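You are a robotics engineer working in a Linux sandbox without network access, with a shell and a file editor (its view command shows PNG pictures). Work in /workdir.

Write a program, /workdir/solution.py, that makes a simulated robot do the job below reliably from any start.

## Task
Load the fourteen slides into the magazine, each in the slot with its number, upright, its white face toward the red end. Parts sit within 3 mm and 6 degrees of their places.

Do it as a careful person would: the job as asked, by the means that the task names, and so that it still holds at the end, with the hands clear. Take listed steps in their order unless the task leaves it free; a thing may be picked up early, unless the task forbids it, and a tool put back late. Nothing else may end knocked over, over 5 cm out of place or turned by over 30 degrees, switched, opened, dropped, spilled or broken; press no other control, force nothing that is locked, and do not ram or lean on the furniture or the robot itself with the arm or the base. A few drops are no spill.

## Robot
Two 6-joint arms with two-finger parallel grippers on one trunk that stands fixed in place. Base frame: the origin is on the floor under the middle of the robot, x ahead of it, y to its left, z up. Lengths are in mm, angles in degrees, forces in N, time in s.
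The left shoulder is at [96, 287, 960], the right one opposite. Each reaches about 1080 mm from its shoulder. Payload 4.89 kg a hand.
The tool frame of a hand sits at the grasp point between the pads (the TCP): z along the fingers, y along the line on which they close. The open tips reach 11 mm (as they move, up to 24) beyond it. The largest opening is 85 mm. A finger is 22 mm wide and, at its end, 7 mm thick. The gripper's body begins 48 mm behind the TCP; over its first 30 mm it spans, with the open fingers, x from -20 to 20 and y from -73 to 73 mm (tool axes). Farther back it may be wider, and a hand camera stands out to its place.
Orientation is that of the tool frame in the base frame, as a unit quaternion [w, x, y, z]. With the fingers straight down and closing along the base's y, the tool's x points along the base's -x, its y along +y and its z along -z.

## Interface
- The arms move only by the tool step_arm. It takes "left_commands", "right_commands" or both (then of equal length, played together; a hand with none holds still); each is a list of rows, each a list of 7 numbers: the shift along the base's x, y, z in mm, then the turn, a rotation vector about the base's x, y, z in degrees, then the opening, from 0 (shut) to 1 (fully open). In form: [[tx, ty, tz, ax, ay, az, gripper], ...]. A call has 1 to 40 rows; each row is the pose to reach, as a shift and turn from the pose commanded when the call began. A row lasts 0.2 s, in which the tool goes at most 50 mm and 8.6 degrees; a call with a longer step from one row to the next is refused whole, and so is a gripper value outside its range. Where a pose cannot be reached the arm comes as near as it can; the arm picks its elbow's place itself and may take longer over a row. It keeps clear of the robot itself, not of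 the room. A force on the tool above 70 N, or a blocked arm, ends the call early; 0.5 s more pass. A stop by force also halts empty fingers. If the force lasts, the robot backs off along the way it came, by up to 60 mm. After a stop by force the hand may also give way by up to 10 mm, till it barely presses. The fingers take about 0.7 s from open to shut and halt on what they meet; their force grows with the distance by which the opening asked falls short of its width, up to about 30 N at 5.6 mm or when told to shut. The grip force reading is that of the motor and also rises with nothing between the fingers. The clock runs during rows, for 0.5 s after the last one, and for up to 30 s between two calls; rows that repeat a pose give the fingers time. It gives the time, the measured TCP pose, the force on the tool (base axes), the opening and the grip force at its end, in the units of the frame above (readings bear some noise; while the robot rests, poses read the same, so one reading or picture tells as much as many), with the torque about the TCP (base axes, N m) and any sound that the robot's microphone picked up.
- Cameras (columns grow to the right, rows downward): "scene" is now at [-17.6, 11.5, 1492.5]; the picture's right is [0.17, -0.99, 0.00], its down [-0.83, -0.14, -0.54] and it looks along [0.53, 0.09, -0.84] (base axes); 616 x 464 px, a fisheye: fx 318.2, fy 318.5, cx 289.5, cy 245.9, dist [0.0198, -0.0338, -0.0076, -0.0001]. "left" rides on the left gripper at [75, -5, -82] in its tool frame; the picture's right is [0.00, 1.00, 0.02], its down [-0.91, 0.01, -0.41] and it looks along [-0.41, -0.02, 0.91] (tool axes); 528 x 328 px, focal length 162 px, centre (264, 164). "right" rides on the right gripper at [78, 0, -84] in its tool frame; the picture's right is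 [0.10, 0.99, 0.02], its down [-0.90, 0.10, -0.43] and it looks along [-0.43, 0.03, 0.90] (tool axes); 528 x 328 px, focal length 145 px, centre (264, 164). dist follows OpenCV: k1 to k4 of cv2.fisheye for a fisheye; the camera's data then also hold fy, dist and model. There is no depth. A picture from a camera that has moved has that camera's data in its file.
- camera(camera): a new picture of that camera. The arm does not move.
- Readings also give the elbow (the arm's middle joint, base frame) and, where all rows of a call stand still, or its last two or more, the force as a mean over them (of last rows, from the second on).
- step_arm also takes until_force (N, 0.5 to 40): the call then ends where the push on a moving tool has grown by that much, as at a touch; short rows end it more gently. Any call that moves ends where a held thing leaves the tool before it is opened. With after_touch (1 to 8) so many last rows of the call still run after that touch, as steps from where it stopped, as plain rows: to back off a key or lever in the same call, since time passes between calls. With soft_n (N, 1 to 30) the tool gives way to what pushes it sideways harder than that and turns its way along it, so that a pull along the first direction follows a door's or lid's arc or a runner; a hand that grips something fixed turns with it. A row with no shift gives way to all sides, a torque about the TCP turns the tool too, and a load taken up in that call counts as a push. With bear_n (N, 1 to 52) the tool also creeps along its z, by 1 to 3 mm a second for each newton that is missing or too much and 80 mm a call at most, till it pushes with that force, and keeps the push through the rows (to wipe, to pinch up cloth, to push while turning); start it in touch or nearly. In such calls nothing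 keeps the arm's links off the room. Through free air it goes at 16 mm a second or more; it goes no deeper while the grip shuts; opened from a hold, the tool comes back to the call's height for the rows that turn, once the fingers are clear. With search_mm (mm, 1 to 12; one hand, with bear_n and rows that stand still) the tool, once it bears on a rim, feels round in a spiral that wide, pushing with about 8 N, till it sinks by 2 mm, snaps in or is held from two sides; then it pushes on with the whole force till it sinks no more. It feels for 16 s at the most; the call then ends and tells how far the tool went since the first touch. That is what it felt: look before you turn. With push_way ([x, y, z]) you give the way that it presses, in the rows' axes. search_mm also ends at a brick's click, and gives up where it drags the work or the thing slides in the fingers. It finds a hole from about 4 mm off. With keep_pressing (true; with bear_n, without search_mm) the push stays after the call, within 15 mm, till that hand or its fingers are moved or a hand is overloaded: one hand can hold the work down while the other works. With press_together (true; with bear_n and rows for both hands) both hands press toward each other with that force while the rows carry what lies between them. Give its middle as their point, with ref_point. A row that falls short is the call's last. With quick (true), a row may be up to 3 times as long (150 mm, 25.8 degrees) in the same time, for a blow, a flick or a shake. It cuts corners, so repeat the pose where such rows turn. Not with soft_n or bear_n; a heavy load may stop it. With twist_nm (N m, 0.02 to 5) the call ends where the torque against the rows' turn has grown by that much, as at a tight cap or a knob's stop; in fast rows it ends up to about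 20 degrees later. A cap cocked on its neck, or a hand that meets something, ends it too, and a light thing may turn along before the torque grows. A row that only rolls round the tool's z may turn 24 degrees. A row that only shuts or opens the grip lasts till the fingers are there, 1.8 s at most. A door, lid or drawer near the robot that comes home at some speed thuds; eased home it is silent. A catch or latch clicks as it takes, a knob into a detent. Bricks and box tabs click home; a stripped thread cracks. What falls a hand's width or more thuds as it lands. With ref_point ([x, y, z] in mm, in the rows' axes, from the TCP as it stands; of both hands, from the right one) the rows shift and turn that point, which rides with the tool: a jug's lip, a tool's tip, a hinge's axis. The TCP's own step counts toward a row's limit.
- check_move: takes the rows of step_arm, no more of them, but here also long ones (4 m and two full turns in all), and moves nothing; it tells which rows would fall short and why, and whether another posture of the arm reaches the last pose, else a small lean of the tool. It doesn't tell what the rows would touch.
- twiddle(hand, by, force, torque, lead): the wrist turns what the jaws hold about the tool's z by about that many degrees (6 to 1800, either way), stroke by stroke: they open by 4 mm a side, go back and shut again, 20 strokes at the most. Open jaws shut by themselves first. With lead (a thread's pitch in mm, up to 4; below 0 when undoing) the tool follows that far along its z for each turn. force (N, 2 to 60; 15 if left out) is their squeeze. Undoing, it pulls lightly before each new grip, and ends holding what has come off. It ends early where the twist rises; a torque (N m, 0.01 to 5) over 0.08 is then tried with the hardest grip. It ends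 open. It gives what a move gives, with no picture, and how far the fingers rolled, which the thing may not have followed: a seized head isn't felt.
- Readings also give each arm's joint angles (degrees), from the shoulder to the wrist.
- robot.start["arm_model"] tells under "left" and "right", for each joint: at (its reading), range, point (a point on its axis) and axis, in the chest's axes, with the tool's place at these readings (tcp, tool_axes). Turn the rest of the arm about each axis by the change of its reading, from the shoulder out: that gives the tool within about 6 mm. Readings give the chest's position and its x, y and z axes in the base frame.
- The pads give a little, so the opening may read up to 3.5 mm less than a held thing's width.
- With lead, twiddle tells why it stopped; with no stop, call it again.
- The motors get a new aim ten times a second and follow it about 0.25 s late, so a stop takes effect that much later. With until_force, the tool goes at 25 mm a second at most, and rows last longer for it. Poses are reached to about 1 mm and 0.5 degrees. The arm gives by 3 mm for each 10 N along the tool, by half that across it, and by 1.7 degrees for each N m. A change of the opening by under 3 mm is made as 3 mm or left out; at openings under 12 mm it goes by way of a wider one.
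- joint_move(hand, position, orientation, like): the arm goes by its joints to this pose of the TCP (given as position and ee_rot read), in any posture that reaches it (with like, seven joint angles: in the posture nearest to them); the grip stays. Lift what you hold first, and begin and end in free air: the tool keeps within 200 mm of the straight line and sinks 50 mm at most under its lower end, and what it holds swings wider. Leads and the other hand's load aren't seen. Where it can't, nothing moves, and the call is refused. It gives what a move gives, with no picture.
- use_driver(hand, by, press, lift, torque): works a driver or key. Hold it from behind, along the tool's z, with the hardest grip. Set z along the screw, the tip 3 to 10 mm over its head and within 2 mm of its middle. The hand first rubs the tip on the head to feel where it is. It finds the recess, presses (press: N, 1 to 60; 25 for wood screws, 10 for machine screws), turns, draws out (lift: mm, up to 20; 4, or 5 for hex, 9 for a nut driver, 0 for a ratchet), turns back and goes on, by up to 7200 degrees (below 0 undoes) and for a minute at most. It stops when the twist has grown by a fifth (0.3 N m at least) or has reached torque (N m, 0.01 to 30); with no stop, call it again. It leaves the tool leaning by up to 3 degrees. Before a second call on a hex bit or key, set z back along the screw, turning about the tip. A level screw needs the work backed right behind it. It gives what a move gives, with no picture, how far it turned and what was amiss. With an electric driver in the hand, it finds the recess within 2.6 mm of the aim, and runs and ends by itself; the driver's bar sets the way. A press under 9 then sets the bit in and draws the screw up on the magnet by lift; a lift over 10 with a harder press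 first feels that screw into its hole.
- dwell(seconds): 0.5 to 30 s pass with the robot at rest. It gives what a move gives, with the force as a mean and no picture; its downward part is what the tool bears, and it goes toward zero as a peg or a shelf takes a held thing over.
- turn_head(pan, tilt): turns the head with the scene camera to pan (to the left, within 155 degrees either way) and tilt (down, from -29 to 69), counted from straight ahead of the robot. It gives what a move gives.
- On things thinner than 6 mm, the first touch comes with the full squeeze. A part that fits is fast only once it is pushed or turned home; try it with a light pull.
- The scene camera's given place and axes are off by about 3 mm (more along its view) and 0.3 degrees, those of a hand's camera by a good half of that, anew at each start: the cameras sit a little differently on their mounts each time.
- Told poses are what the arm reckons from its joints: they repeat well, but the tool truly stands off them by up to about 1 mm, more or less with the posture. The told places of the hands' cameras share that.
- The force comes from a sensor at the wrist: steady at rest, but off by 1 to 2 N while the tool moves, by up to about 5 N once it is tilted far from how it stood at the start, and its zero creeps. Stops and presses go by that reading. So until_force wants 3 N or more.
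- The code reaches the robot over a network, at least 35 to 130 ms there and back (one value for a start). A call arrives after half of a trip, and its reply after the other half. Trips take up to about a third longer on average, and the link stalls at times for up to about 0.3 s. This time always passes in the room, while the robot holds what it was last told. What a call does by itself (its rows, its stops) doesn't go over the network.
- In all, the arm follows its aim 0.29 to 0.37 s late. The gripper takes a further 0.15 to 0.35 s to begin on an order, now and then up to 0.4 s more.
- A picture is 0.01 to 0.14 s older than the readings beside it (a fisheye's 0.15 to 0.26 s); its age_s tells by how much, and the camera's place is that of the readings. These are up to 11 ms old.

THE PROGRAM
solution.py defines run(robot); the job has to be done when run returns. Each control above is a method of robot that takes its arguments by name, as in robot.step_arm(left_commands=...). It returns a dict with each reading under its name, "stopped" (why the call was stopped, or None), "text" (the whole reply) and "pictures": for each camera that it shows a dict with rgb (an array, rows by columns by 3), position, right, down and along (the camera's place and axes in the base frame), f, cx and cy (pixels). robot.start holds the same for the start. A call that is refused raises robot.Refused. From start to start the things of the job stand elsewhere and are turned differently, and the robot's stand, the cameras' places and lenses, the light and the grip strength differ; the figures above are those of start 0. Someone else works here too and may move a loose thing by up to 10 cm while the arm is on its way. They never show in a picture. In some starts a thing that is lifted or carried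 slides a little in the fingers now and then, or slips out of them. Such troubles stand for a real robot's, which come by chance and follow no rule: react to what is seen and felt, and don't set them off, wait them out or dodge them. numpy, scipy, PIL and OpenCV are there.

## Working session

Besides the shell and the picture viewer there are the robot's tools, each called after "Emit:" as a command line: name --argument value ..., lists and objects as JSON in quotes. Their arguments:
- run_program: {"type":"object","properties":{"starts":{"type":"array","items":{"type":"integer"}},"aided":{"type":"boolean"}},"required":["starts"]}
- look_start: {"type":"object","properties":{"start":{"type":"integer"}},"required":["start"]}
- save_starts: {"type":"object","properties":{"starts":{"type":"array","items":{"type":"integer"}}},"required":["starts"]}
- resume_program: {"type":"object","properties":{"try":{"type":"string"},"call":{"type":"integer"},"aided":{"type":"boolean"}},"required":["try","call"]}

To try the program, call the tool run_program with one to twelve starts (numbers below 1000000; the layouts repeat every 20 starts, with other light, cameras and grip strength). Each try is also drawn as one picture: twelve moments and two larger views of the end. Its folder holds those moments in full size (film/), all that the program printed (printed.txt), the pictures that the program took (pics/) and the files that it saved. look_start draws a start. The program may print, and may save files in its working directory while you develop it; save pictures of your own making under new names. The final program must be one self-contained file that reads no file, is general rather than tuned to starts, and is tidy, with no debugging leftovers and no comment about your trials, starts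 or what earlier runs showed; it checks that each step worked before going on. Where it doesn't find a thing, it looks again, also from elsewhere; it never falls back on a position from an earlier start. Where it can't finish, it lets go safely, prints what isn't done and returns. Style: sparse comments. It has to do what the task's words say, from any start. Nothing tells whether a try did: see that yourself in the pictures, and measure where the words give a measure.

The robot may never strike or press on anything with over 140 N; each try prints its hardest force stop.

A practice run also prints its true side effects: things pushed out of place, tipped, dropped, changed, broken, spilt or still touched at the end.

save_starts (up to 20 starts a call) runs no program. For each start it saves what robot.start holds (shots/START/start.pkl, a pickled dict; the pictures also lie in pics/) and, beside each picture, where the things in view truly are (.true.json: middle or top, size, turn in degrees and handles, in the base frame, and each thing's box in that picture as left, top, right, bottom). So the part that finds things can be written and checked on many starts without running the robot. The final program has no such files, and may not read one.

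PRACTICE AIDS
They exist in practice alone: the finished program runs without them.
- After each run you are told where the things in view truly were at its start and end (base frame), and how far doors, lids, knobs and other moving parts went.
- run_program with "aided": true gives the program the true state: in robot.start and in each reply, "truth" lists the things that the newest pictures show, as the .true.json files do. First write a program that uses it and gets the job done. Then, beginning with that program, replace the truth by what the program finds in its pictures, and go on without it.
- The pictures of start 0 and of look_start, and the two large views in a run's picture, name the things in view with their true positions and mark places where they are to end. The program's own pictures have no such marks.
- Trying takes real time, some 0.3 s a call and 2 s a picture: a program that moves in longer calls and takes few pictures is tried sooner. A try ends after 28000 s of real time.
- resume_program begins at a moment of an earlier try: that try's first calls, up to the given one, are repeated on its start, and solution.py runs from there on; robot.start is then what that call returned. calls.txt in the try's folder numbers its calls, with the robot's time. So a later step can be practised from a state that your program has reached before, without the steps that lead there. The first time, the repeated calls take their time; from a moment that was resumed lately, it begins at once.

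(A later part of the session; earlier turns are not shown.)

View /workdir/m1.png

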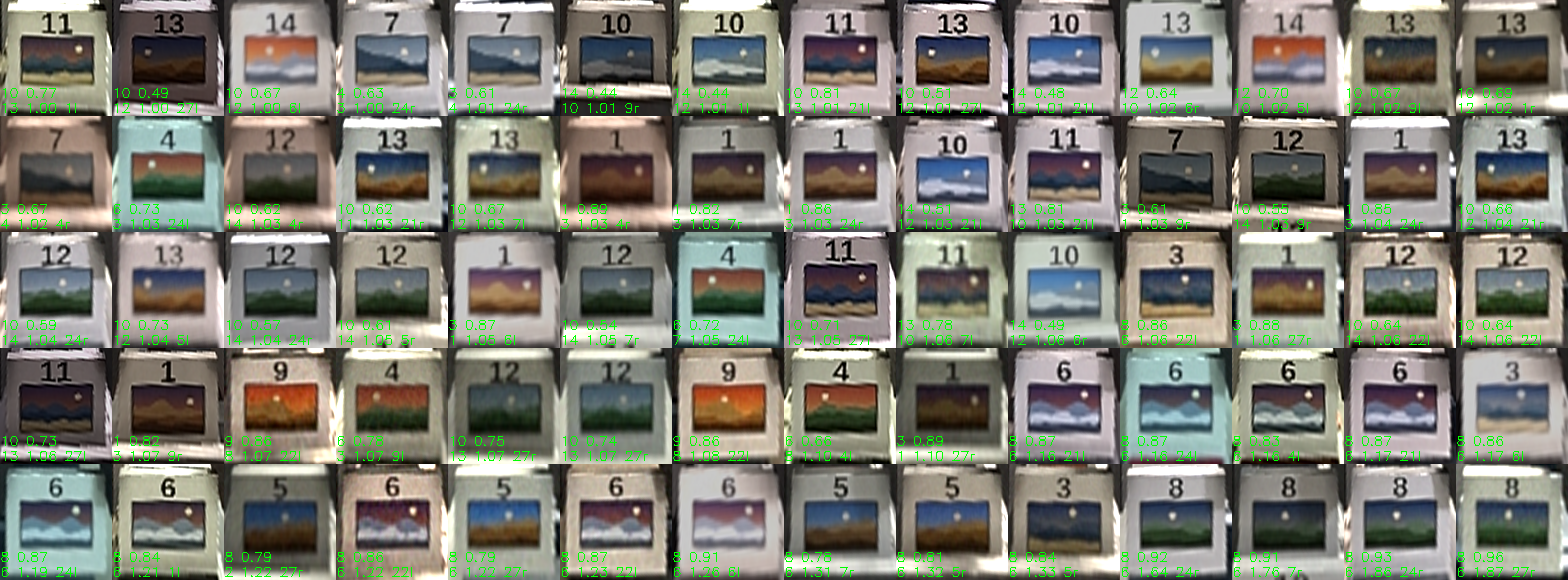

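```bash
cd /workdir && ls && wc -l src/*.py dev/*.py && cat src/a_geom.py
```

```text
dev
m1.png
m2.png
pics
runs
shots
solution.py
src
start0
   154 src/a_geom.py
   441 src/b_vision.py
   138 src/c_arm.py
   733 dev/_all.py
    28 dev/common.py
    13 dev/data.py
    24 dev/ex1.py
    25 dev/ex2.py
    37 dev/ex3.py
    62 dev/ex4.py
    76 dev/ex5.py
    86 dev/ex6.py
    16 dev/ex7.py
    99 dev/geo1.py
    41 dev/lib0.py
    20 dev/rec.py
     4 dev/setfont.py
    17 dev/t1.py
    14 dev/t10.py
    25 dev/t11.py
    16 dev/t12.py
    19 dev/t13.py
    17 dev/t14.py
    17 dev/t2.py
    35 dev/t3.py
    26 dev/t4.py
    27 dev/t5.py
     9 dev/t6.py
     9 dev/t7.py
    35 dev/t8.py
     9 dev/t9.py
    13 dev/tail.py
    26 dev/vis.py
  2311 total
"""Load fourteen numbered slides into their slots of the magazine.

Poses are 4x4 matrices in the base frame (mm, degrees). A box is the matrix that maps the cube [-1, 1]^3 onto it.
Slide frame: x out of the white face, y along its width, z from the top edge to the bottom edge.
Magazine and stand frames: on the table under the middle, z up, x away from the red end or up the steps.
"""
from copy import copy
from dataclasses import dataclass
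from functools import cached_property, partial
from itertools import product
from operator import itemgetter

import cv2
import numpy as np
from scipy.spatial.transform import Rotation

NUMBERS = range(1, 15)
SIDE, THICK = 50.0, 3.0
WINDOW = (18.1, 12.1)
SLOT_PITCH, SLOT_FLOOR, WALL_TOP = 12.0, 11.0, 29.0
GRIP_DEPTH = 10.0
FULL_OPENING, SQUEEZE = 85.0, 42.0
DOWN = np.diag([-1.0, 1.0, -1.0, 1.0])
NOTHING = np.empty((0, 4, 4))


class Trouble(Exception):
    """A step did not work out."""


class Slipped(Trouble):
    """The slide is no longer in the fingers."""


# ---------------------------------------------------------------- geometry

def shift(x=0.0, y=0.0, z=0.0):
    T = np.eye(4)
    T[:3, 3] = x, y, z
    return T


def turn(axes, degrees):
    T = np.eye(4)
    T[:3, :3] = Rotation.from_euler(axes, degrees, degrees=True).as_matrix()
    return T


def nudge(step):
    """Poses from shifts and rotation vectors, shape (..., 6)."""
    step = np.asarray(step, float)
    flat = step.reshape(-1, 6)
    T = np.tile(np.eye(4), (len(flat), 1, 1))
    T[:, :3, :3] = Rotation.from_rotvec(flat[:, 3:], degrees=True).as_matrix()
    T[:, :3, 3] = flat[:, :3]
    return T.reshape(step.shape[:-1] + (4, 4))


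def difference(A, B):
    """Shift and rotation vector, in base axes, that lead from A to B."""
    spin = Rotation.from_matrix(B[:3, :3] @ A[:3, :3].T).as_rotvec(degrees=True)
    return np.r_[B[:3, 3] - A[:3, 3], spin]


def advance(T, step):
    return shift(*T[:3, 3]) @ nudge(step) @ shift(*-T[:3, 3]) @ T


def apply(T, points):
    return np.asarray(points, float) @ T[:3, :3].T + T[:3, 3]


def inv(T):
    return np.linalg.inv(T)


def length(v):
    return np.linalg.norm(v, axis=-1)


def unit(v):
    return v / np.maximum(length(v), 1e-9)[..., None]


def bearing(v):
    return np.degrees(np.arctan2(v[1], v[0]))


def angle(u, v):
    return np.degrees(np.arccos(np.clip(unit(np.asarray(u, float)) @ unit(np.asarray(v, float)), -1, 1)))


def boxes(*limits):
    return np.array([shift(*np.mean(box, 1)) @ np.diag([*np.ptp(box, axis=1) / 2, 1]) for box in limits])


def joined(groups):
    return np.concatenate([NOTHING, *groups])


def lowest(solids):
    return solids[..., 2, 3] - abs(solids[..., 2, :3]).sum(-1)


def gap(first, second):
    """A lower bound of the distance between two sets of boxes; negative where they overlap."""
    a, b = np.broadcast_arrays(first[:, None, :3, :3].swapaxes(-1, -2), second[None, :, :3, :3].swapaxes(-1, -2))
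    crossed = np.cross(unit(a)[..., :, None, :], unit(b)[..., None, :, :]).reshape(a.shape[:2] + (9, 3))
    axes = unit(np.concatenate([a, b, crossed + 1e-6], 2))
    apart = abs(axes @ (first[:, None, :3, 3:] - second[None, :, :3, 3:]))[..., 0]
    extent = abs(axes @ np.concatenate([a, b], 2).swapaxes(-1, -2)).sum(-1)
    return (apart - extent).max(-1).min()


def first_hit(eye, rays, solids):
    """At which multiple of each ray it enters a box."""
    hits = np.full(len(rays), np.inf)
    for inverse in inv(solids):
        start, pace = apply(inverse, eye)[:, None], 1 / (inverse[:3, :3] @ rays.T + 1e-12)
        near, far = (-start * pace - abs(pace)).max(0), (-start * pace + abs(pace)).min(0)
        hits = np.where(far > np.maximum(near, 0), np.minimum(hits, near), hits)
    return hits


def tip_reach(opening):
    """How far the fingertips stand beyond the TCP; they swing on 57 mm links."""
    return np.sqrt(57.15 ** 2 - (opening / 2 - 4.9) ** 2) - 32.0


def gripper_boxes(opening):
    """Pads (2), finger backs (2), linkage, body, wrist and camera in the tool frame."""
    y, tip = opening / 2, tip_reach(opening)
    pads = [[(-11, 11), (s * y, s * (y + 7)), (tip - 40, tip)] for s in (-1, 1)]
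    backs = [[(-8, 8), (s * (y + 7), s * (y + 12)), (tip - 40, tip - 8)] for s in (-1, 1)]
    return boxes(*pads, *backs,
                 [(-20, 20), (-y - 32, y + 32), (-85, tip - 40)],
                 [(-39, 39), (-45, 45), (-142, -78)],
                 [(-45, 45), (-45, 45), (-295, -142)],
                 [(39, 100), (-25, 25), (-118, -72)])


SLIDE_BOX = boxes([(-THICK / 2, THICK / 2), (-SIDE / 2, SIDE / 2), (-SIDE / 2, SIDE / 2)])
MAGAZINE_BOXES = boxes([(-96.5, 96.5), (-43.5, 43.5), (0, 7.8)],
                       [(-88, 88), (-28.8, 28.8), (0, 28.8)],
                       [(-85, 85), (-26, 26), (0, 32)],
                       [(-94.7, -88.6), (-28.7, 28.7), (0, 32.4)])
STAND_BOXES = boxes([(-85, 85), (-115, 115), (0, 9)],
                    *[[(x - 7, x + 7), (-115, 115), (9, top)] for x, top in ((-65, 20), (0, 32), (65, 44))])


def slot_pose(magazine, number):
    return magazine @ shift((number - 7.5) * SLOT_PITCH, 0, SLOT_FLOOR + SIDE / 2) @ DOWN
```

```bash
cd /workdir && cat src/b_vision.py | cut -c1-200
```

```text
# ---------------------------------------------------------------- outlines

class Outline:
    """A thing's edges in short pieces, each with the normals of the two faces that meet there."""

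    def __init__(self, solids, piece, edges):
        self.solids = solids
        pieces = []
        for start, end, faces in edges:
            cuts = np.linspace(start, end, int(np.ceil(length(end - start) / piece)) + 1)
            pieces += [((a + b) / 2, (b - a) * 0.4, faces) for a, b in zip(cuts, cuts[1:])]
        self.middles, self.halves, self.faces = map(np.array, zip(*pieces))
        self.ways = np.eye(3)[abs(self.halves).argmax(1)]


def box_edges(*limits):
    """The edges of a box; each face's normal is as long as that face is wide."""
    edges, sizes = [], np.ptp(limits, axis=1)
    for along, i, j in product(range(3), (0, 1), (0, 1)):
        u, v = (along + 1) % 3, (along + 2) % 3
        ends, faces = np.zeros((2, 3)), np.zeros((2, 3))
        ends[:, along], ends[:, u], ends[:, v] = limits[along], limits[u][i], limits[v][j]
        faces[0, u], faces[1, v] = (2 * i - 1) * sizes[v], (2 * j - 1) * sizes[u]
        if sizes[along] > 10:
            edges.append((*ends, faces))
    return edges


def top_edges(sides, *limits):
    return [edge for edge in box_edges(*limits) if np.sign(edge[2].sum(0)).tolist() in [[*side, 1] for side in sides]]


def print_edges(normal, *limits):
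    """The edges of a rectangle that is printed on a face."""
    return [(a, b, [normal, normal]) for a, b, faces in box_edges(*limits) if faces.sum(0) @ normal > 0]


LINE = Outline(NOTHING, 6, [(np.array([0, -15, 0]), np.array([0, 15, 0]), [(12, 0, 0)] * 2)])
SLIDE = Outline(SLIDE_BOX @ np.diag([0.9, 0.99, 0.99, 1]), 13,
                box_edges((-1.5, 1.5), (-25, 25), (-25, 25))
                + print_edges((12, 0, 0), (1.5, 1.5), (-18, 18), (-12, 12))
                + print_edges((-12, 0, 0), (-1.5, -1.5), (-18, 18), (-12, 12)))
MAGAZINE = Outline(MAGAZINE_BOXES, 9,
                   top_edges([(-1, 0), (1, 0), (0, 1)], (-96.7, 96.7), (-43.7, 43.7), (0, 8))
                   + top_edges([(-1, 0), (1, 0)], (-94.9, -88.4), (-28.9, 28.9), (8, 32.6))
                   + top_edges([(0, -1), (0, 1)], (-88, 88), (-29, 29), (8, WALL_TOP))
                   + print_edges((0, 0, 10), (-84.4, 84.4), (-43.2, -30.3), (8.4, 8.4)))
STAND = Outline(STAND_BOXES @ np.diag([0.99, 0.99, 0.99, 1]), 25,
                [edge for box in STAND_BOXES
                 for edge in top_edges([(-1, 0), (1, 0), (0, -1), (0, 1)], *apply(box, [[-1] * 3, [1] * 3]).T)])


# ---------------------------------------------------------------- pictures

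class View:
    """A picture with its camera."""

    def __init__(self, picture, mount_error=np.eye(4)):
        self.rgb = picture["rgb"].astype(np.float32)
        self.size = np.array(self.rgb.shape[1::-1])
        told = shift(*picture["position"])
        told[:3, :3] = Rotation.from_matrix(np.transpose([picture[k] for k in ("right", "down", "along")])).as_matrix()
        self.pose = told @ mount_error
        self.focal = np.array([picture["f"], picture.get("fy", picture["f"])])
        self.centre = np.array([picture["cx"], picture["cy"]]) - 0.5
        self.fisheye = picture.get("dist")
        self.depth = np.pad(np.full(self.size[::-1] - 6, np.inf), 3, constant_values=-np.inf)

    @property
    def eye(self):
        return self.pose[:3, 3]

    def project(self, points):
        local = (points - self.eye) @ self.pose[:3, :3]
        flat = local[..., :2] / np.maximum(local[..., 2:], 1.0)
        if self.fisheye is not None:
            radius = length(flat)[..., None]
            flat = unit(flat) * np.arctan(radius) * np.polyval([*self.fisheye[::-1], 1], np.arctan(radius) ** 2)
        return self.centre + self.focal * flat

    def rays(self, pixels):
        flat = (pixels - self.centre) / self.focal
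        return flat @ self.pose[:3, :2].T + self.pose[:3, 2]

    def colours(self, pixels):
        grid = pixels.reshape(len(pixels), -1, 2).astype(np.float32)
        colours = cv2.remap(self.rgb, grid, None, cv2.INTER_CUBIC, borderMode=cv2.BORDER_REPLICATE)
        return colours.reshape(pixels.shape[:-1] + (3,))

    def relative_to(self, frame):
        view = copy(self)
        view.pose = inv(frame) @ self.pose
        return view

    def among(self, solids):
        """This view, knowing that these boxes hide what lies behind them."""
        view = copy(self)
        view.depth = self.depth.copy()
        for box in solids:
            corners = self.project(apply(box, list(product((-1, 1), repeat=3))))
            (left, top), (right, bottom) = np.clip([corners.min(0), corners.max(0) + 1], 0, self.size).astype(int)
            part = view.depth[top:bottom, left:right]
            rays = self.rays(np.mgrid[top:bottom, left:right][::-1].reshape(2, -1).T)
            np.minimum(part, first_hit(self.eye, rays, box[None]).reshape(part.shape), out=part)
        return view

    def shows(self, points):
        cells = np.clip(self.project(points) + 0.5, 0, self.size - 1).astype(int)
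        return (points - self.eye) @ self.pose[:3, 2] < self.depth[cells[..., 1], cells[..., 0]] + 1.5

    @cached_property
    def doubled(self):
        """The picture at twice its size, with its shadows lifted."""
        lifted = 16 * np.sqrt(cv2.GaussianBlur(self.rgb, (0, 0), 0.5))
        return cv2.resize(lifted, None, fx=2, fy=2, interpolation=cv2.INTER_CUBIC)

    @cached_property
    def edge_distances(self):
        """For each of twelve directions, the distance to the nearest edge running that way, in tenths of a pixel."""
        mixed = self.doubled @ np.float32([[0.33, 0.35, 0.2], [0.33, -0.35, 0.2], [0.33, 0, -0.4]])
        across, down = (cv2.Sobel(mixed, cv2.CV_32F, *order) for order in ((1, 0), (0, 1)))
        strongest = np.hypot(across, down).argmax(-1)[..., None]
        across, down = (np.take_along_axis(slope, strongest, -1)[..., 0] for slope in (across, down))
        floor = max(9.0, 3.2 * np.median(np.hypot(across, down)))
        edges = cv2.Canny(np.int16(8 * across), np.int16(8 * down), 6 * floor, 10 * floor, L2gradient=True) > 0
        way = np.arctan2(across, -down)
        maps = [cv2.distanceTransform(np.uint8(~edges | (abs(np.sin(way - k * np.pi / 12)) > 0.3)), cv2.DIST_L2, 3)
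                for k in range(12)]
        return np.uint8(np.minimum(maps, 50) * 5)

    def agreement(self, outline, poses, tolerance):
        """For many poses: the outline's length that lies on edges, and its whole length, by the thing's axes."""
        axes = poses[:, :3, :3].swapaxes(1, 2)
        middles = outline.middles @ axes + poses[:, None, :3, 3]
        pixels = self.project(middles)
        runs = self.project(middles + outline.halves @ axes) - pixels
        toward = unit((axes @ (self.eye - poses[:, :3, 3])[..., None])[..., 0])
        facing = np.maximum(toward @ outline.faces[:, 0].T, toward @ outline.faces[:, 1].T) > 1.5
        shown = self.shows(middles)
        weights = np.minimum(length(runs), 6) * facing * np.where(shown, 1, 0.3)
        cells = np.clip(2 * pixels + 1, 0, 2 * self.size - 1).astype(int)
        ways = np.round(np.arctan2(runs[..., 1], runs[..., 0]) * 12 / np.pi).astype(int) % 12
        misses = self.edge_distances[ways, cells[..., 1], cells[..., 0]] / (10 * tolerance)
        matched = np.where(shown, 1 / (1 + misses ** 4), 0.5)
        return np.array([weights * matched @ outline.ways, weights @ outline.ways])

    def sight(self, outline, pose, reach):
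        """The outline's visible pieces; for each, the nearest edge point, its normal and whether there is one."""
        middles, halves = apply(pose, outline.middles), outline.halves @ pose[:3, :3].T
        toward = apply(inv(pose), self.eye) - outline.middles
        widths = (outline.faces @ toward[..., None])[..., 0] * self.focal[0] / length(toward)[:, None] ** 2
        first, last = self.project(middles - halves), self.project(middles + halves)
        seen = (widths.max(1) > 1) & self.shows(middles - halves) & self.shows(middles + halves)
        seen &= (length(last - first) > 2) & (first_hit(self.eye, middles - self.eye, pose @ outline.solids) > 1)
        if not seen.any():
            return seen, np.empty((0, 2)), np.empty((0, 2)), np.empty(0, bool)
        normals = unit(last - first)[seen] @ [[0, 1], [-1, 0]]
        offsets = np.arange(-reach - 1, reach + 1.01, 0.25)
        lines = np.linspace(first[seen], last[seen], 8, axis=1)
        profiles = self.colours(lines[:, :, None] + normals[:, None, None] * offsets[:, None]).mean(1)
        slopes = length(profiles[:, 6:] - profiles[:, :-6]) / np.sqrt(profiles.mean((1, 2)) + 10)[:, None]
        before, peaks, after = slopes[:, :-2], slopes[:, 1:-1], slopes[:, 2:]
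        places = offsets[4:-4] + 0.125 * (before - after) / np.minimum(before - 2 * peaks + after, -1e-6)
        merits = np.sqrt(peaks) * (peaks >= before) * (peaks > after) * (peaks > 0.7)
        best = (merits * np.exp(-(offsets[4:-4] / reach) ** 2)).argmax(1)
        found = self.project(middles[seen]) + normals * places[np.arange(len(best)), best, None]
        return seen, found, normals, merits.max(1) > 0


# ---------------------------------------------------------------- fitting

def balance(matched, shown):
    """The share of an outline that was found; edges along each axis have to agree."""
    shares = (matched + 0.5) / (shown + 2)
    weights = np.sqrt(shown) + 1e-9
    return np.exp((weights * np.log(shares)).sum(-1) / weights.sum(-1))


def score(outline, views, poses, tolerance):
    parts = np.array_split(poses, 1 + len(poses) * len(outline.middles) // 100000)
    return np.concatenate([balance(*sum(view.agreement(outline, part, tolerance) for view in views)) for part in parts])


def polish(rate, pose, spread, tolerances=(3.0, 2.2, 1.6, 1.2, 1.0), count=150):
    """A narrowing random search round a pose."""
    random = np.random.default_rng(0)
    for k, tolerance in enumerate(tolerances):
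        steps = random.normal(size=(count, 6)) * spread * 0.6 ** k
        steps[0] = 0
        scores = rate(advance(pose, steps), tolerance)
        pose = advance(pose, steps[scores.argmax()])
    return scores.max(), pose


def adjust(outline, views, sights, placings, state, reach):
    """A robust least-squares step. placings maps a state to the thing's pose as each view shows it."""
    def misses(values):
        return np.concatenate([((view.project(apply(pose, outline.middles[seen])) - found) * normals).sum(1)
                               for view, pose, (seen, found, normals, _) in zip(views, placings(values), sights)])

    trust, first = np.concatenate([sight[3] for sight in sights]), misses(state)
    prior, change = np.eye(len(state)), np.zeros(len(state))
    slopes = np.array([(misses(state + 0.01 * step) - first) / 0.01 for step in prior])
    for scale in np.linspace(reach, reach / 3, 6):
        weighted = slopes * 3 * trust / (1 + ((first + change @ slopes) / scale) ** 2) ** 2
        change = -np.linalg.solve(weighted @ slopes.T + prior, weighted @ first + state)
    ways = np.concatenate([outline.ways[sight[0]] for sight in sights])
    return balance(((trust > 0) & (abs(misses(state + change)) < 0.8)) @ ways, ways.sum(0)), state + change


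def fit(outline, pose, views, slack):
    """Lays an outline on the edges near it. Gives the share of it that was found, and its pose."""
    state = np.zeros(6)
    for reach in (2.5, 1.75, 1.5):
        sights = [view.sight(outline, advance(pose, state * slack), reach) for view in views]
        share, state = adjust(outline, views, sights, lambda s: [advance(pose, s * slack)] * len(views), state, reach)
    return share, advance(pose, state * slack)


def track(outline, pose, views, slack):
    """Finds a thing that is off by about the slack, given for each of the six coordinates."""
    rough = polish(partial(score, outline, views), pose, slack, count=400)[1]
    starts = [pose] + [rough @ shift(x) for x in (0, -3, 3, -6, 6)]
    return max((fit(outline, start, views, slack) for start in starts), key=itemgetter(0))


def calibrate(magazine, views):
    """The magazine's pose and the camera's mounting error that explain all views together."""
    def unpack(values):
        return advance(magazine, values[:6] * (5, 5, 0.3, 0, 0, 3)), nudge(values[6:] * (2, 2, 3, 0.2, 0.2, 0.2))

    def placings(values):
        pose, mount = unpack(values)
        return [view.pose @ inv(view.pose @ mount) @ pose for view in views]

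    poses = [track(MAGAZINE, magazine, [view], (4, 4, 2, 0, 0, 1))[1] for view in views]
    state = np.zeros(12)
    for reach in (8.0, 2.0, 1.5, 1.5):
        sights = [view.sight(MAGAZINE, pose, min(reach, 2)) for view, pose in zip(views, poses)]
        share, state = adjust(MAGAZINE, views, sights, placings, state, reach)
        poses = placings(state)
    return share, *unpack(state)


# ---------------------------------------------------------------- finding

def best_apart(scores, poses, count, distance, degrees=180.0):
    """The best poses, leaving out those that are like a better one."""
    order, chosen = np.argsort(-scores), []
    while len(order) and len(chosen) < count:
        chosen.append(poses[order[0]])
        near = length(poses[order, :3, 3] - chosen[-1][:3, 3]) < distance
        alike = (poses[order, :3, :3] * chosen[-1][:3, :3]).sum(1).min(1) >= np.cos(np.radians(degrees)) - 1e-6
        order = order[~(near & alike)]
    return chosen


def redness(view, points):
    colours = view.colours(view.project(points)) / (np.median(view.rgb, axis=(0, 1)) + 1)
    return (colours[..., 0] - colours[..., 1:].max(-1)) / (colours[..., 0] + 0.5) * view.shows(points)


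def table_grid(height, step):
    return np.mgrid[300:1150:step, -600:700:step, height:height + 0.5][..., 0].transpose(1, 2, 0)


def find_stands(view, table):
    """Tries the stand's outline wherever the picture is full of edges."""
    grid = table_grid(table, 10)
    pixels = view.project(grid + (0, 0, 20))
    cells = np.clip(2 * pixels + 1, 0, 2 * view.size - 1).astype(int)
    busy = np.float32((view.edge_distances.min(0)[cells[..., 1], cells[..., 0]] < 25) & view.shows(grid))
    places = grid.reshape(-1, 3)[np.argsort(-cv2.blur(busy, (15, 15)).ravel())[:1500]]
    poses = nudge([(*place, 0, 0, yaw) for place in places for yaw in range(0, 360, 8)])
    rate = partial(score, STAND, [view])
    seeds = best_apart(rate(poses, 2.5), poses, 24, 30, 20)
    scores, poses = map(np.array, zip(*[polish(rate, seed, (6, 6, 0, 0, 0, 3)) for seed in seeds]))
    return best_apart(scores[scores > 0.55], poses[scores > 0.55], 2, 170)


def find_magazine(views, heights, stands=()):
    """Tries the magazine's outline at every turn about the reddest spots. Gives its score and pose."""
    turns = np.array([turn("z", yaw) @ shift(90, 0, -32) for yaw in range(0, 360, 3)])
    spots = []
    for height in heights:
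        grid = table_grid(height + 32, 3)
        red = np.sum([cv2.blur(redness(view, grid), (3, 3)) for view in views], axis=0).ravel()
        reddest = np.argsort(-red)[:2000]
        spots += best_apart(red[reddest], nudge(np.pad(grid.reshape(-1, 3)[reddest], [(0, 0), (0, 3)])), 80, 5)
    poses = joined(spot @ turns for spot in spots)
    for stand in stands:
        poses = poses[(abs(apply(inv(stand), poses[:, :3, 3])[:, :2]) > (110, 140)).any(1)]
    rate = partial(score, MAGAZINE, views)
    seeds = best_apart(rate(poses, 3.0), poses, 10, 8, 20)
    spread = (5, 5, np.ptp(heights) / len(heights) / 2, 0, 0, 2)
    return max((polish(rate, seed, spread) for seed in seeds), key=itemgetter(0), default=(0.0, None))


def straight_edges(views, table, centre, radius):
    """Lines of about a slide's size that the views agree on, as poses with y along them, and their lengths."""
    heights = table + np.mgrid[2:92:2.5, -10:11:10].reshape(2, -1).T @ [[1, 1], [1, -1]]
    found = []
    for view in views:
        lines = cv2.createLineSegmentDetector().detect(np.uint8(view.doubled.mean(-1).clip(0, 255)))[0]
        rays = view.rays(np.reshape([] if lines is None else lines, (-1, 2, 2)) / 2 - 0.25)
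        rays = rays[(rays[..., 2] < -0.2).all(1)]
        ends = view.eye + rays[:, None] * ((heights - view.eye[2]) / rays[:, None, :, 2])[..., None]
        middles, runs = ends.mean(2), ends[:, :, 1] - ends[:, :, 0]
        likely = (length(runs) > 27) & (length(runs) < 57) & (length(middles[..., :2] - centre[:2]) < radius)
        likely &= (heights > table - 3).all(1)
        poses = np.tile(np.eye(4), likely.shape + (1, 1))
        level = unit(np.cross((0, 0, 1), runs))
        poses[..., :3, :] = np.stack([np.cross(unit(runs), level), unit(runs), level, middles], axis=-1)
        scores = np.zeros(likely.shape)
        scores[likely] = score(LINE, views, poses[likely], 1.3)
        scores -= 0.01 * np.minimum(abs(length(runs) - 48), abs(length(runs) - 35))
        for line, ranking in enumerate(np.argsort(-scores)[:, :3]):
            found += [(poses[line, k], length(runs[line, k])) for k in ranking if scores[line, k] > 0.45]
    return found


def likeness(views, poses):
    """How far each pose shows a plain frame round a window of other colours."""
    frame = [(y, z) for y in (-21.5, 21.5) for z in (-18, -8, 0, 8, 18)] + list(product((-12, 12), (-18.5, 18.5)))
    spots = np.array(frame + list(product((-13, 0, 13), (-8, 0, 8))))
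    parts = np.eye(2)[np.int8(np.arange(len(spots)) >= len(frame))]
    agreed = shown = 0.0
    for view in views:
        facing = (poses[:, :3, 0] * unit(view.eye - poses[:, :3, 3])).sum(1, keepdims=True)
        middles = poses[:, :3, 3] + poses[:, :3, 0] * np.sign(facing) * THICK / 2
        points = middles[:, None] + spots @ poses[:, :3, 1:3].swapaxes(1, 2)
        cells = np.clip(2 * view.project(points) + 1, 0, 2 * view.size - 1).astype(int)
        colours = np.log(view.doubled[cells[..., 1], cells[..., 0]].clip(0) + 30)
        visible = view.shows(points)
        ranked = np.sort(np.where(visible[..., None], colours, 9)[:, :len(frame)], axis=1)
        colours -= ranked[np.arange(len(poses)), visible[:, :len(frame)].sum(1) // 2, None]
        light = colours.mean(2)
        alike = 1 / (1 + ((light / 0.06) ** 2 + (length(colours - light[..., None]) / 0.05) ** 2) ** 2)
        weights = visible * np.clip(4 * abs(facing) - 0.6, 0, 1)
        agreed += weights * np.where(parts[:, 0], alike, 1 - alike) @ parts
        shown += weights @ parts
    return (agreed / np.maximum(shown, 0.45 * len(views) * parts.sum(0))).prod(1)


def slide_rating(views, poses, tolerance):
    return score(SLIDE, views, poses, tolerance) * np.sqrt(likeness(views, poses))


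def levelled(pose):
    """The pose turned so that the axis nearest to the vertical is vertical."""
    axis = pose[:3, abs(pose[2, :3]).argmax()]
    plumb = (0, 0, np.sign(axis[2]))
    return advance(pose, [0, 0, 0, *unit(np.cross(axis, plumb)) * angle(axis, plumb)])


def refine_slide(pose, views):
    """The slide's rating and exact pose. One that seems about upright or flat is taken to be so."""
    results = [(1.0, fit(SLIDE, pose, views, (2, 2, 2, 4, 4, 4))[1])]
    if abs(pose[2, :3]).max() > 0.93:
        start = polish(partial(slide_rating, views), levelled(pose), (2, 2, 2, 0, 0, 3), (1.5, 1.2, 1.0), 80)[1]
        results.append((1.06, fit(SLIDE, start, views, (2, 2, 2, 0, 0, 3))[1]))
    return max(((bonus * slide_rating(views, pose[None], 1.0)[0], pose) for bonus, pose in results), key=itemgetter(0))


def find_slides(views, table, centre, radius, solids):
    """Slides in any pose near a place: each straight edge is tried as one of a slide's."""
    views = [view.among(solids) for view in views]
    rolls = np.array([turn("y", roll) for roll in range(0, 360, 15)])
    poses = []
    for edge, size in straight_edges(views, table, centre, radius):
        spare = (SIDE - size) / 2
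        poses += [edge @ rolls @ shift(0, along, SIDE / 2) @ turn("x", quarter)
                  for along in ((0,) if spare < 3 else (-spare, spare)) for quarter in (0, 90)]
        if size < 40:
            poses.append(edge @ rolls @ shift(z=12))
    poses = joined(poses)
    poses = poses[lowest(poses @ SLIDE_BOX) > table - 6]
    for solid in solids:
        inner = np.array([(0, y, z, 1) for y in (-15, 0, 15) for z in (-11, 11)])
        poses = poses[(abs((inv(solid) @ poses @ inner.T)[:, :3]).max(1) > 1).all(1)]
    poses = poses[likeness(views, poses) > 0.35]
    rate = partial(slide_rating, views)
    seeds = best_apart(rate(poses, 2.0), poses, 90, 12, 35)
    polished = [polish(rate, seed, (2, 2, 2, 4, 4, 4), (2.0, 1.5, 1.2, 1.0), 80) for seed in seeds]
    polished.sort(key=itemgetter(0), reverse=True)
    found = []
    for rating, pose in sorted((refine_slide(pose, views) for _, pose in polished[:36]), key=itemgetter(0))[::-1]:
        others = joined(other @ SLIDE_BOX for _, other in found)
        if all(length((pose - other)[:3, 3]) > 8 for _, other in found) and rating > 0.4:
            rating = slide_rating(views, pose[None], 1.0)[0]
            if rating > 0.4 and length((pose[:3, 3] - centre)[:2]) < radius and (not found or gap(pose @ SLIDE_BOX, others) > -2):
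                found.append((rating, pose))
                views = [view.among(pose @ SLIDE_BOX) for view in views]
    return found


# ---------------------------------------------------------------- reading

# The digits 0 to 9 as bitmaps of 16 by 20 cells of half a millimetre.
FONT = (
    "070007c007f007f80738070807000700070007000700070007000700070007000700fff8fff82000",
    "018007e007f8079c070c0700070007000700070007000700070007000700070007001ffc3ffc01f8",
    "03c007f00ff81f3c1c1c1c0c1c001e000e000f000780078003c001e000300018001c3ffe7ffe3ffc",
    "000007c007f00ff80f100f000f000f0007000700070007000f000e000e000e000f001ff87ff801f0",
    "00000f000f800fc00fe01e601e701e301e181e081e041e041e063ffe3f3e1e001e001e001e000c00",
    "3ffc3ffc1ffc001c001c001c001e0fde1ffe3ffe3c1e38007800780078003c1e3e1e1ffc0ffc07f0",
    "07c00ff01ff03c38083c001c001c031c1fdc1ffc3c3c381c381c381c381c381c3c381ff80ff003c0",
    "7ffc7ffc7ffc780038003c001c000e000f0007000780038003c003c001e001e001e001e001e000e0",
    "07e01ff83ff83c3c381c381c381c1c3c1ff80ff01ff83c3c381c781e781e781c381c3e7c1ff807e0",
    "03c00ff01ff83c3c381c381e781e781e781c7c3c7ff87ff839e03800380038101c3c1ff80ff803e0",
)


def number_image(number):
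    image = np.zeros((24, 44), np.float32)
    for k, digit in enumerate(str(number)):
        glyph = np.unpackbits(np.frombuffer(bytes.fromhex(FONT[int(digit)]), np.uint8)).reshape(20, 16)
        left = 14 + 16.7 * (k - (len(str(number)) - 1) / 2)
        image += cv2.warpAffine(np.float32(glyph), np.float32([[1, 0, left], [0, 1, 2]]), (44, 24))
    return image


def pattern(images):
    """Images as unit vectors, rid of the smooth shading along their rows."""
    shading = np.linalg.qr(np.vander(np.linspace(-1, 1, images.shape[-1]), 2))[0]
    return unit((images - images @ shading @ shading.T).reshape(-1, images.shape[-2] * images.shape[-1]))


def read_band(view, pose):
    """How well each number correlates with the band above the slide's window."""
    z, y = np.mgrid[-26.25:-10.5:0.25, -12.25:12.5:0.25]
    pixels = view.project(apply(pose, np.dstack([0 * y + THICK / 2, -y, z])))
    band = -view.colours(pixels).mean(2)
    cuts = pattern(np.lib.stride_tricks.sliding_window_view(band, (47, 87))[..., ::2, ::2])
    cell = [2 * length(np.diff(pixels, axis=axis)).mean() for axis in (1, 0)]
    return np.max([(cuts @ pattern(np.array([
        cv2.GaussianBlur(number_image(n), (0, 0), blur / cell[0], sigmaY=blur / cell[1], borderType=cv2.BORDER_CONSTANT)
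        for n in NUMBERS])).T).max(0) for blur in (0.5, 0.7, 0.95, 1.25)], axis=0)
```

```bash
cd /workdir && cat src/c_arm.py && cat dev/rec.py && cat dev/common.py dev/data.py dev/vis.py
```

```text
# ---------------------------------------------------------------- arms

class Arm:
    UPPER, FORE, OFFSET, WRIST, HAND = 425.0, 392.0, 134.0, 100.0, 242.0

    def __init__(self, name, start):
        self.name = name
        self.side = 1 if name == "left" else -1
        self.base = np.add(start["arm_model"][name]["point"][0], start["chest position"])
        self.mount_error = np.eye(4)
        self.held = None
        self.read(start)
        self.aim = self.pose
        self.opening = min(self.width, FULL_OPENING)
        self.told_mount = inv(self.pose) @ View(start["pictures"][name]).pose

    def read(self, reply):
        w, x, y, z = reply[self.name + "_ee_rot"]
        self.pose = shift(*reply[self.name + "_position"])
        self.pose[:3, :3] = Rotation.from_quat([x, y, z, w]).as_matrix()
        self.width = reply[self.name + "_width"]
        self.force = np.array(reply[self.name + "_ft_force"])

    def posture(self, tool):
        """Heading and the wrist's pitch, roll and spin; the elbow's bend; the forearm's end."""
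        wrist = apply(tool, [0, 0, -self.HAND])
        way = wrist - self.base
        heading = bearing(way) + self.side * np.degrees(np.arcsin(min(1, self.OFFSET / length(way[:2]))))
        local = turn("z", -heading) @ tool @ DOWN
        pitch, roll, spin = Rotation.from_matrix(local[:3, :3]).as_euler("YXZ", degrees=True)
        end = wrist + apply(turn("ZY", [heading, pitch]), [-self.WRIST, self.side * self.OFFSET, 0])
        cosine = (length(end - self.base) ** 2 - self.UPPER ** 2 - self.FORE ** 2) / (2 * self.UPPER * self.FORE)
        return np.array([heading, pitch, roll, spin]), np.degrees(np.arccos(np.clip(cosine, -1, 1))), end

    def reaches(self, tool, table, spare=0.0):
        (_, pitch, roll, spin), elbow, end = self.posture(tool)
        lowest = min(end[2], apply(tool, [0, 0, -self.HAND])[2])
        return (12 + 2 * spare < elbow < 145 - spare and -95 < pitch < 55 and abs(roll) < 70
                and abs(spin) < 174 - spare and lowest > table + 150)

    def solids(self, tool):
        """Boxes round the gripper and the wrist's links."""
        (heading, pitch, _, _), _, end = self.posture(tool)
        inward = -self.side * self.OFFSET
        links = boxes([(-45, 45), (self.side * 55, inward), (-45, 45)],
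                      [(-58, self.WRIST), (inward - 45, inward + 45), (-45, 45)])
        return joined([tool @ gripper_boxes(self.width if self.held is not None else self.opening),
                       shift(*end) @ turn("ZY", [heading, pitch]) @ links])

    def glide(self, start, goal, speed):
        """Row poses along a straight line, turning the way that the wrist's range allows."""
        first, last = self.posture(start)[0], self.posture(goal)[0]
        count = max(1, int(np.ceil(length(goal[:3, 3] - start[:3, 3]) / speed)))
        while True:
            poses = []
            for t in np.linspace(0, 1, count + 1):
                heading, *wrist = first + t * (last - first)
                place = start[:3, 3] + t * (goal[:3, 3] - start[:3, 3])
                poses.append(shift(*place) @ turn("z", heading) @ turn("YXZ", wrist) @ DOWN)
            widest = max(length(difference(a, b)[3:]) for a, b in zip(poses, poses[1:]))
            if widest <= 8.2:
                return poses[1:]
            count = int(np.ceil(count * widest / 8.1))

    def path(self, goals, speed):
        poses = [self.aim]
        for goal in goals:
            poses += self.glide(poses[-1], goal, speed)
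        return poses[1:]

    def rows(self, poses):
        return [[*difference(self.aim, pose).tolist(), self.opening / FULL_OPENING] for pose in poses]


class Rig:
    """Moves the arms, takes pictures and checks each move's outcome."""

    def __init__(self, robot):
        self.robot = robot
        self.arms = [Arm(name, robot.start) for name in ("left", "right")]

    def other(self, arm):
        return self.arms[arm is self.arms[0]]

    def keep_apart(self, paths, count):
        least = min(1.0, gap(*[arm.solids(arm.aim) for arm in self.arms]) - 0.5)
        for row in range(count):
            if gap(*[arm.solids(paths[arm][row] if arm in paths else arm.aim) for arm in self.arms]) < least:
                raise Trouble("the arms would meet")

    def play(self, paths, **options):
        """Runs the row poses of one or both arms. Tells whether a touch ended them."""
        count = max(map(len, paths.values()))
        paths = {arm: poses + poses[-1:] * (count - len(poses)) for arm, poses in paths.items()}
        self.keep_apart(paths, count)
        for first in range(0, count, 40):
            part = {arm: poses[first:first + 40] for arm, poses in paths.items()}
            commands = {arm.name + "_commands": arm.rows(poses) for arm, poses in part.items()}
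            try:
                reply = self.robot.step_arm(**commands, **options)
            except self.robot.Refused as refusal:
                raise Trouble(f"a move was refused: {refusal}")
            stopped, short = reply["stopped"] or "", False
            for arm in self.arms:
                arm.read(reply)
            for arm, poses in part.items():
                error = difference(poses[-1], arm.pose)
                short |= length(error) > 8
                arm.aim = arm.pose if stopped or length(error) > 8 else advance(poses[-1], error / 2)
            for arm in self.arms:
                if arm.held is not None and (arm.width < SIDE - 4.5 or arm in part and "left the tool" in stopped):
                    arm.held = None
                    raise Slipped(f"the slide slipped out of the {arm.name} hand")
            if "as was asked" in stopped:
                return True
            if stopped or short:
                raise Trouble(stopped or "the arm fell short of its goal")
        return False

    def move(self, arm, *goals, speed=45.0):
        self.play({arm: arm.path([*goals, goals[-1]], speed)})

    def move_both(self, goals, speed=45.0):
        self.play({arm: arm.path([*poses, poses[-1]], speed) for arm, poses in goals.items()})

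    def feel(self, arm, goal, speed=5.0, force=5.0):
        """Moves gently; tells whether something was touched on the way."""
        return self.play({arm: arm.path([goal], speed)}, until_force=force)

    def grip(self, arm, opening):
        arm.opening = opening
        self.move(arm, arm.aim)

    def look(self, arm):
        picture = self.robot.camera(camera=arm.name)["pictures"][arm.name]
        return View(picture, arm.mount_error).among(arm.pose @ gripper_boxes(arm.width)[:5])




import pickle as _pickle, traceback as _tb
class _Rec:
    def __init__(s, robot):
        s._r = robot; s.start = robot.start; s.Refused = robot.Refused; s.log = [('start', {}, robot.start)]; s.tag = ''
    def __getattr__(s, name):
        f = getattr(s._r, name)
        def call(**kw):
            r = f(**kw); s.log.append((name, dict(kw, tag=s.tag), r)); return r
        return call
_run = run
def run(robot):
    rec = _Rec(robot)
    try:
        _run(rec)
    except Exception:
        print(_tb.format_exc())
    finally:
        _pickle.dump(rec.log, open('rec.pkl', 'wb'))
import sys,time,os
sys.path.insert(0,'/workdir/dev')
from data import *
exec(compile(''.join(open(f).read() for f in sorted(glob.glob('/workdir/src/*.py'))),'/workdir/dev/_all.py','exec'))
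open('/workdir/dev/_all.py','w').write(''.join(open(f).read() for f in sorted(glob.glob('/workdir/src/*.py'))))
np.set_printoptions(suppress=True,precision=2,linewidth=170)
def tool(p,cam=None):
    cam=cam or p['cam']; r=p['read']; w,x,y,z_=r[cam+'_ee_rot']; T=shift(*r[cam+'_position']); T[:3,:3]=Rotation.from_quat([x,y,z_,w]).as_matrix(); return T
def mk(p,e=np.eye(4)):
    return View(p,e).among(tool(p)@gripper_boxes(p['read'][p['cam']+'_width'])[:5])
def tmag(L):
    m=[t for p in L for t in p['truth'] if t['name']=='slide magazine'][0]; return shift(*m['centre'][:2],m['foot_top_z'][0])@turn('z',m['yaw'])
def tstands(L):
    o=[]
    for p in L:
        for t in p['truth']:
            if t['name']=='sorting stand' and all(length(q[:2,3]-t['centre'][:2])>100 for q in o): o.append(shift(*t['centre'][:2],t['foot_top_z'][0])@turn('z',t['yaw']+90))
    return o
def draw(v,items,k=2,im=None):
    if im is None: im=cv2.resize(v.rgb,None,fx=k,fy=k,interpolation=cv2.INTER_CUBIC).clip(0,255).astype(np.uint8)
    for o,T,c in items:
        m=apply(T,o.middles); h=o.halves@T[:3,:3].T*.5
        tw=apply(inv(T),v.eye)-o.middles
        ok=((o.faces@tw[...,None])[...,0].max(1)>0)&(first_hit(v.eye,m-v.eye,T@o.solids)>1)&v.shows(m)
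        for a,b in zip(v.project(m-h)[ok],v.project(m+h)[ok]): cv2.line(im,tuple((((a+.5)*k-.5)*16).astype(int)),tuple((((b+.5)*k-.5)*16).astype(int)),c,1,cv2.LINE_AA,4)
    return im
RUNS=[f'006_start{s}' for s in (1,4,5,6,7,9)]+[f'007_start{s}' for s in (21,22,24,27)]+[f'009_start{s}' for s in (25,26,29,41,44)]
CAL=pickle.load(open('/workdir/dev/cal.pkl','rb')) if os.path.exists('/workdir/dev/cal.pkl') else {}
import pickle,glob,sys
sys.path.insert(0,'/workdir/dev')
from vis import *
def pics(run):
    import os
    f=f'/workdir/runs/{run}/log.pkl'
    if os.path.exists(f): return pickle.load(open(f,'rb'))
    out=[]; rd=None
    for i,(n,k,r) in enumerate(pickle.load(open(f'/workdir/runs/{run}/rec.pkl','rb'))):
        if 'left_position' in r: rd=r
        if n=='camera':
            p=dict(r['pictures'][k['camera']]); p.update(tag=k['tag'],cam=k['camera'],truth=r.get('truth'),read=rd,call=i); out.append(p)
    return out
import pickle,cv2,numpy as np
def z(im,x,y,w,h,k): return cv2.resize(im[y:y+h,x:x+w],None,fx=k,fy=k,interpolation=cv2.INTER_CUBIC)
def grid(ims,n,name='m1.png',gamma=1,rgb=True):
    H=max(i.shape[0] for i in ims); W=max(i.shape[1] for i in ims)
    out=np.zeros((H*((len(ims)+n-1)//n),W*n,3),np.uint8)
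    for k,i in enumerate(ims):
        if i.ndim==2: i=np.dstack([i]*3)
        out[k//n*H:k//n*H+i.shape[0],k%n*W:k%n*W+i.shape[1]]=np.clip(i,0,255)
    if gamma!=1: out=(255*(out/255.)**gamma).astype(np.uint8)
    cv2.imwrite('/workdir/'+name,out[:,:,::-1] if rgb else out)
def proj(p,X):
    d=np.asarray(X,float)-p['position']; zc=d@p['along']
    return np.stack([p['cx']+p['f']*(d@p['right'])/zc,p['cy']+p['f']*(d@p['down'])/zc],-1)
def ortho(p,o,u,v,ur,vr,res):
    U,V=np.meshgrid(np.arange(ur[0],ur[1],res),np.arange(vr[0],vr[1],res))
    q=proj(p,o+U[...,None]*u+V[...,None]*v).astype(np.float32)
    return cv2.remap(p['rgb'],q[...,0],q[...,1],cv2.INTER_CUBIC)
def ticks(im,ur,vr,res,step=10):
    im=im.copy()
    for u in np.arange(np.ceil(ur[0]/step)*step,ur[1],step):
        x=int(round((u-ur[0])/res)); cv2.putText(im,'%d'%u,(x-8,10),0,.35,(255,255,0),1)
        for v in np.arange(np.ceil(vr[0]/step)*step,vr[1],step):
            y=int(round((v-vr[0])/res)); cv2.drawMarker(im,(x,y),(0,255,255),0,5,1)
    for v in np.arange(np.ceil(vr[0]/step)*step,vr[1],step):
        y=int(round((v-vr[0])/res)); cv2.putText(im,'%d'%v,(0,y+4),0,.35,(255,255,0),1)
    return im
```

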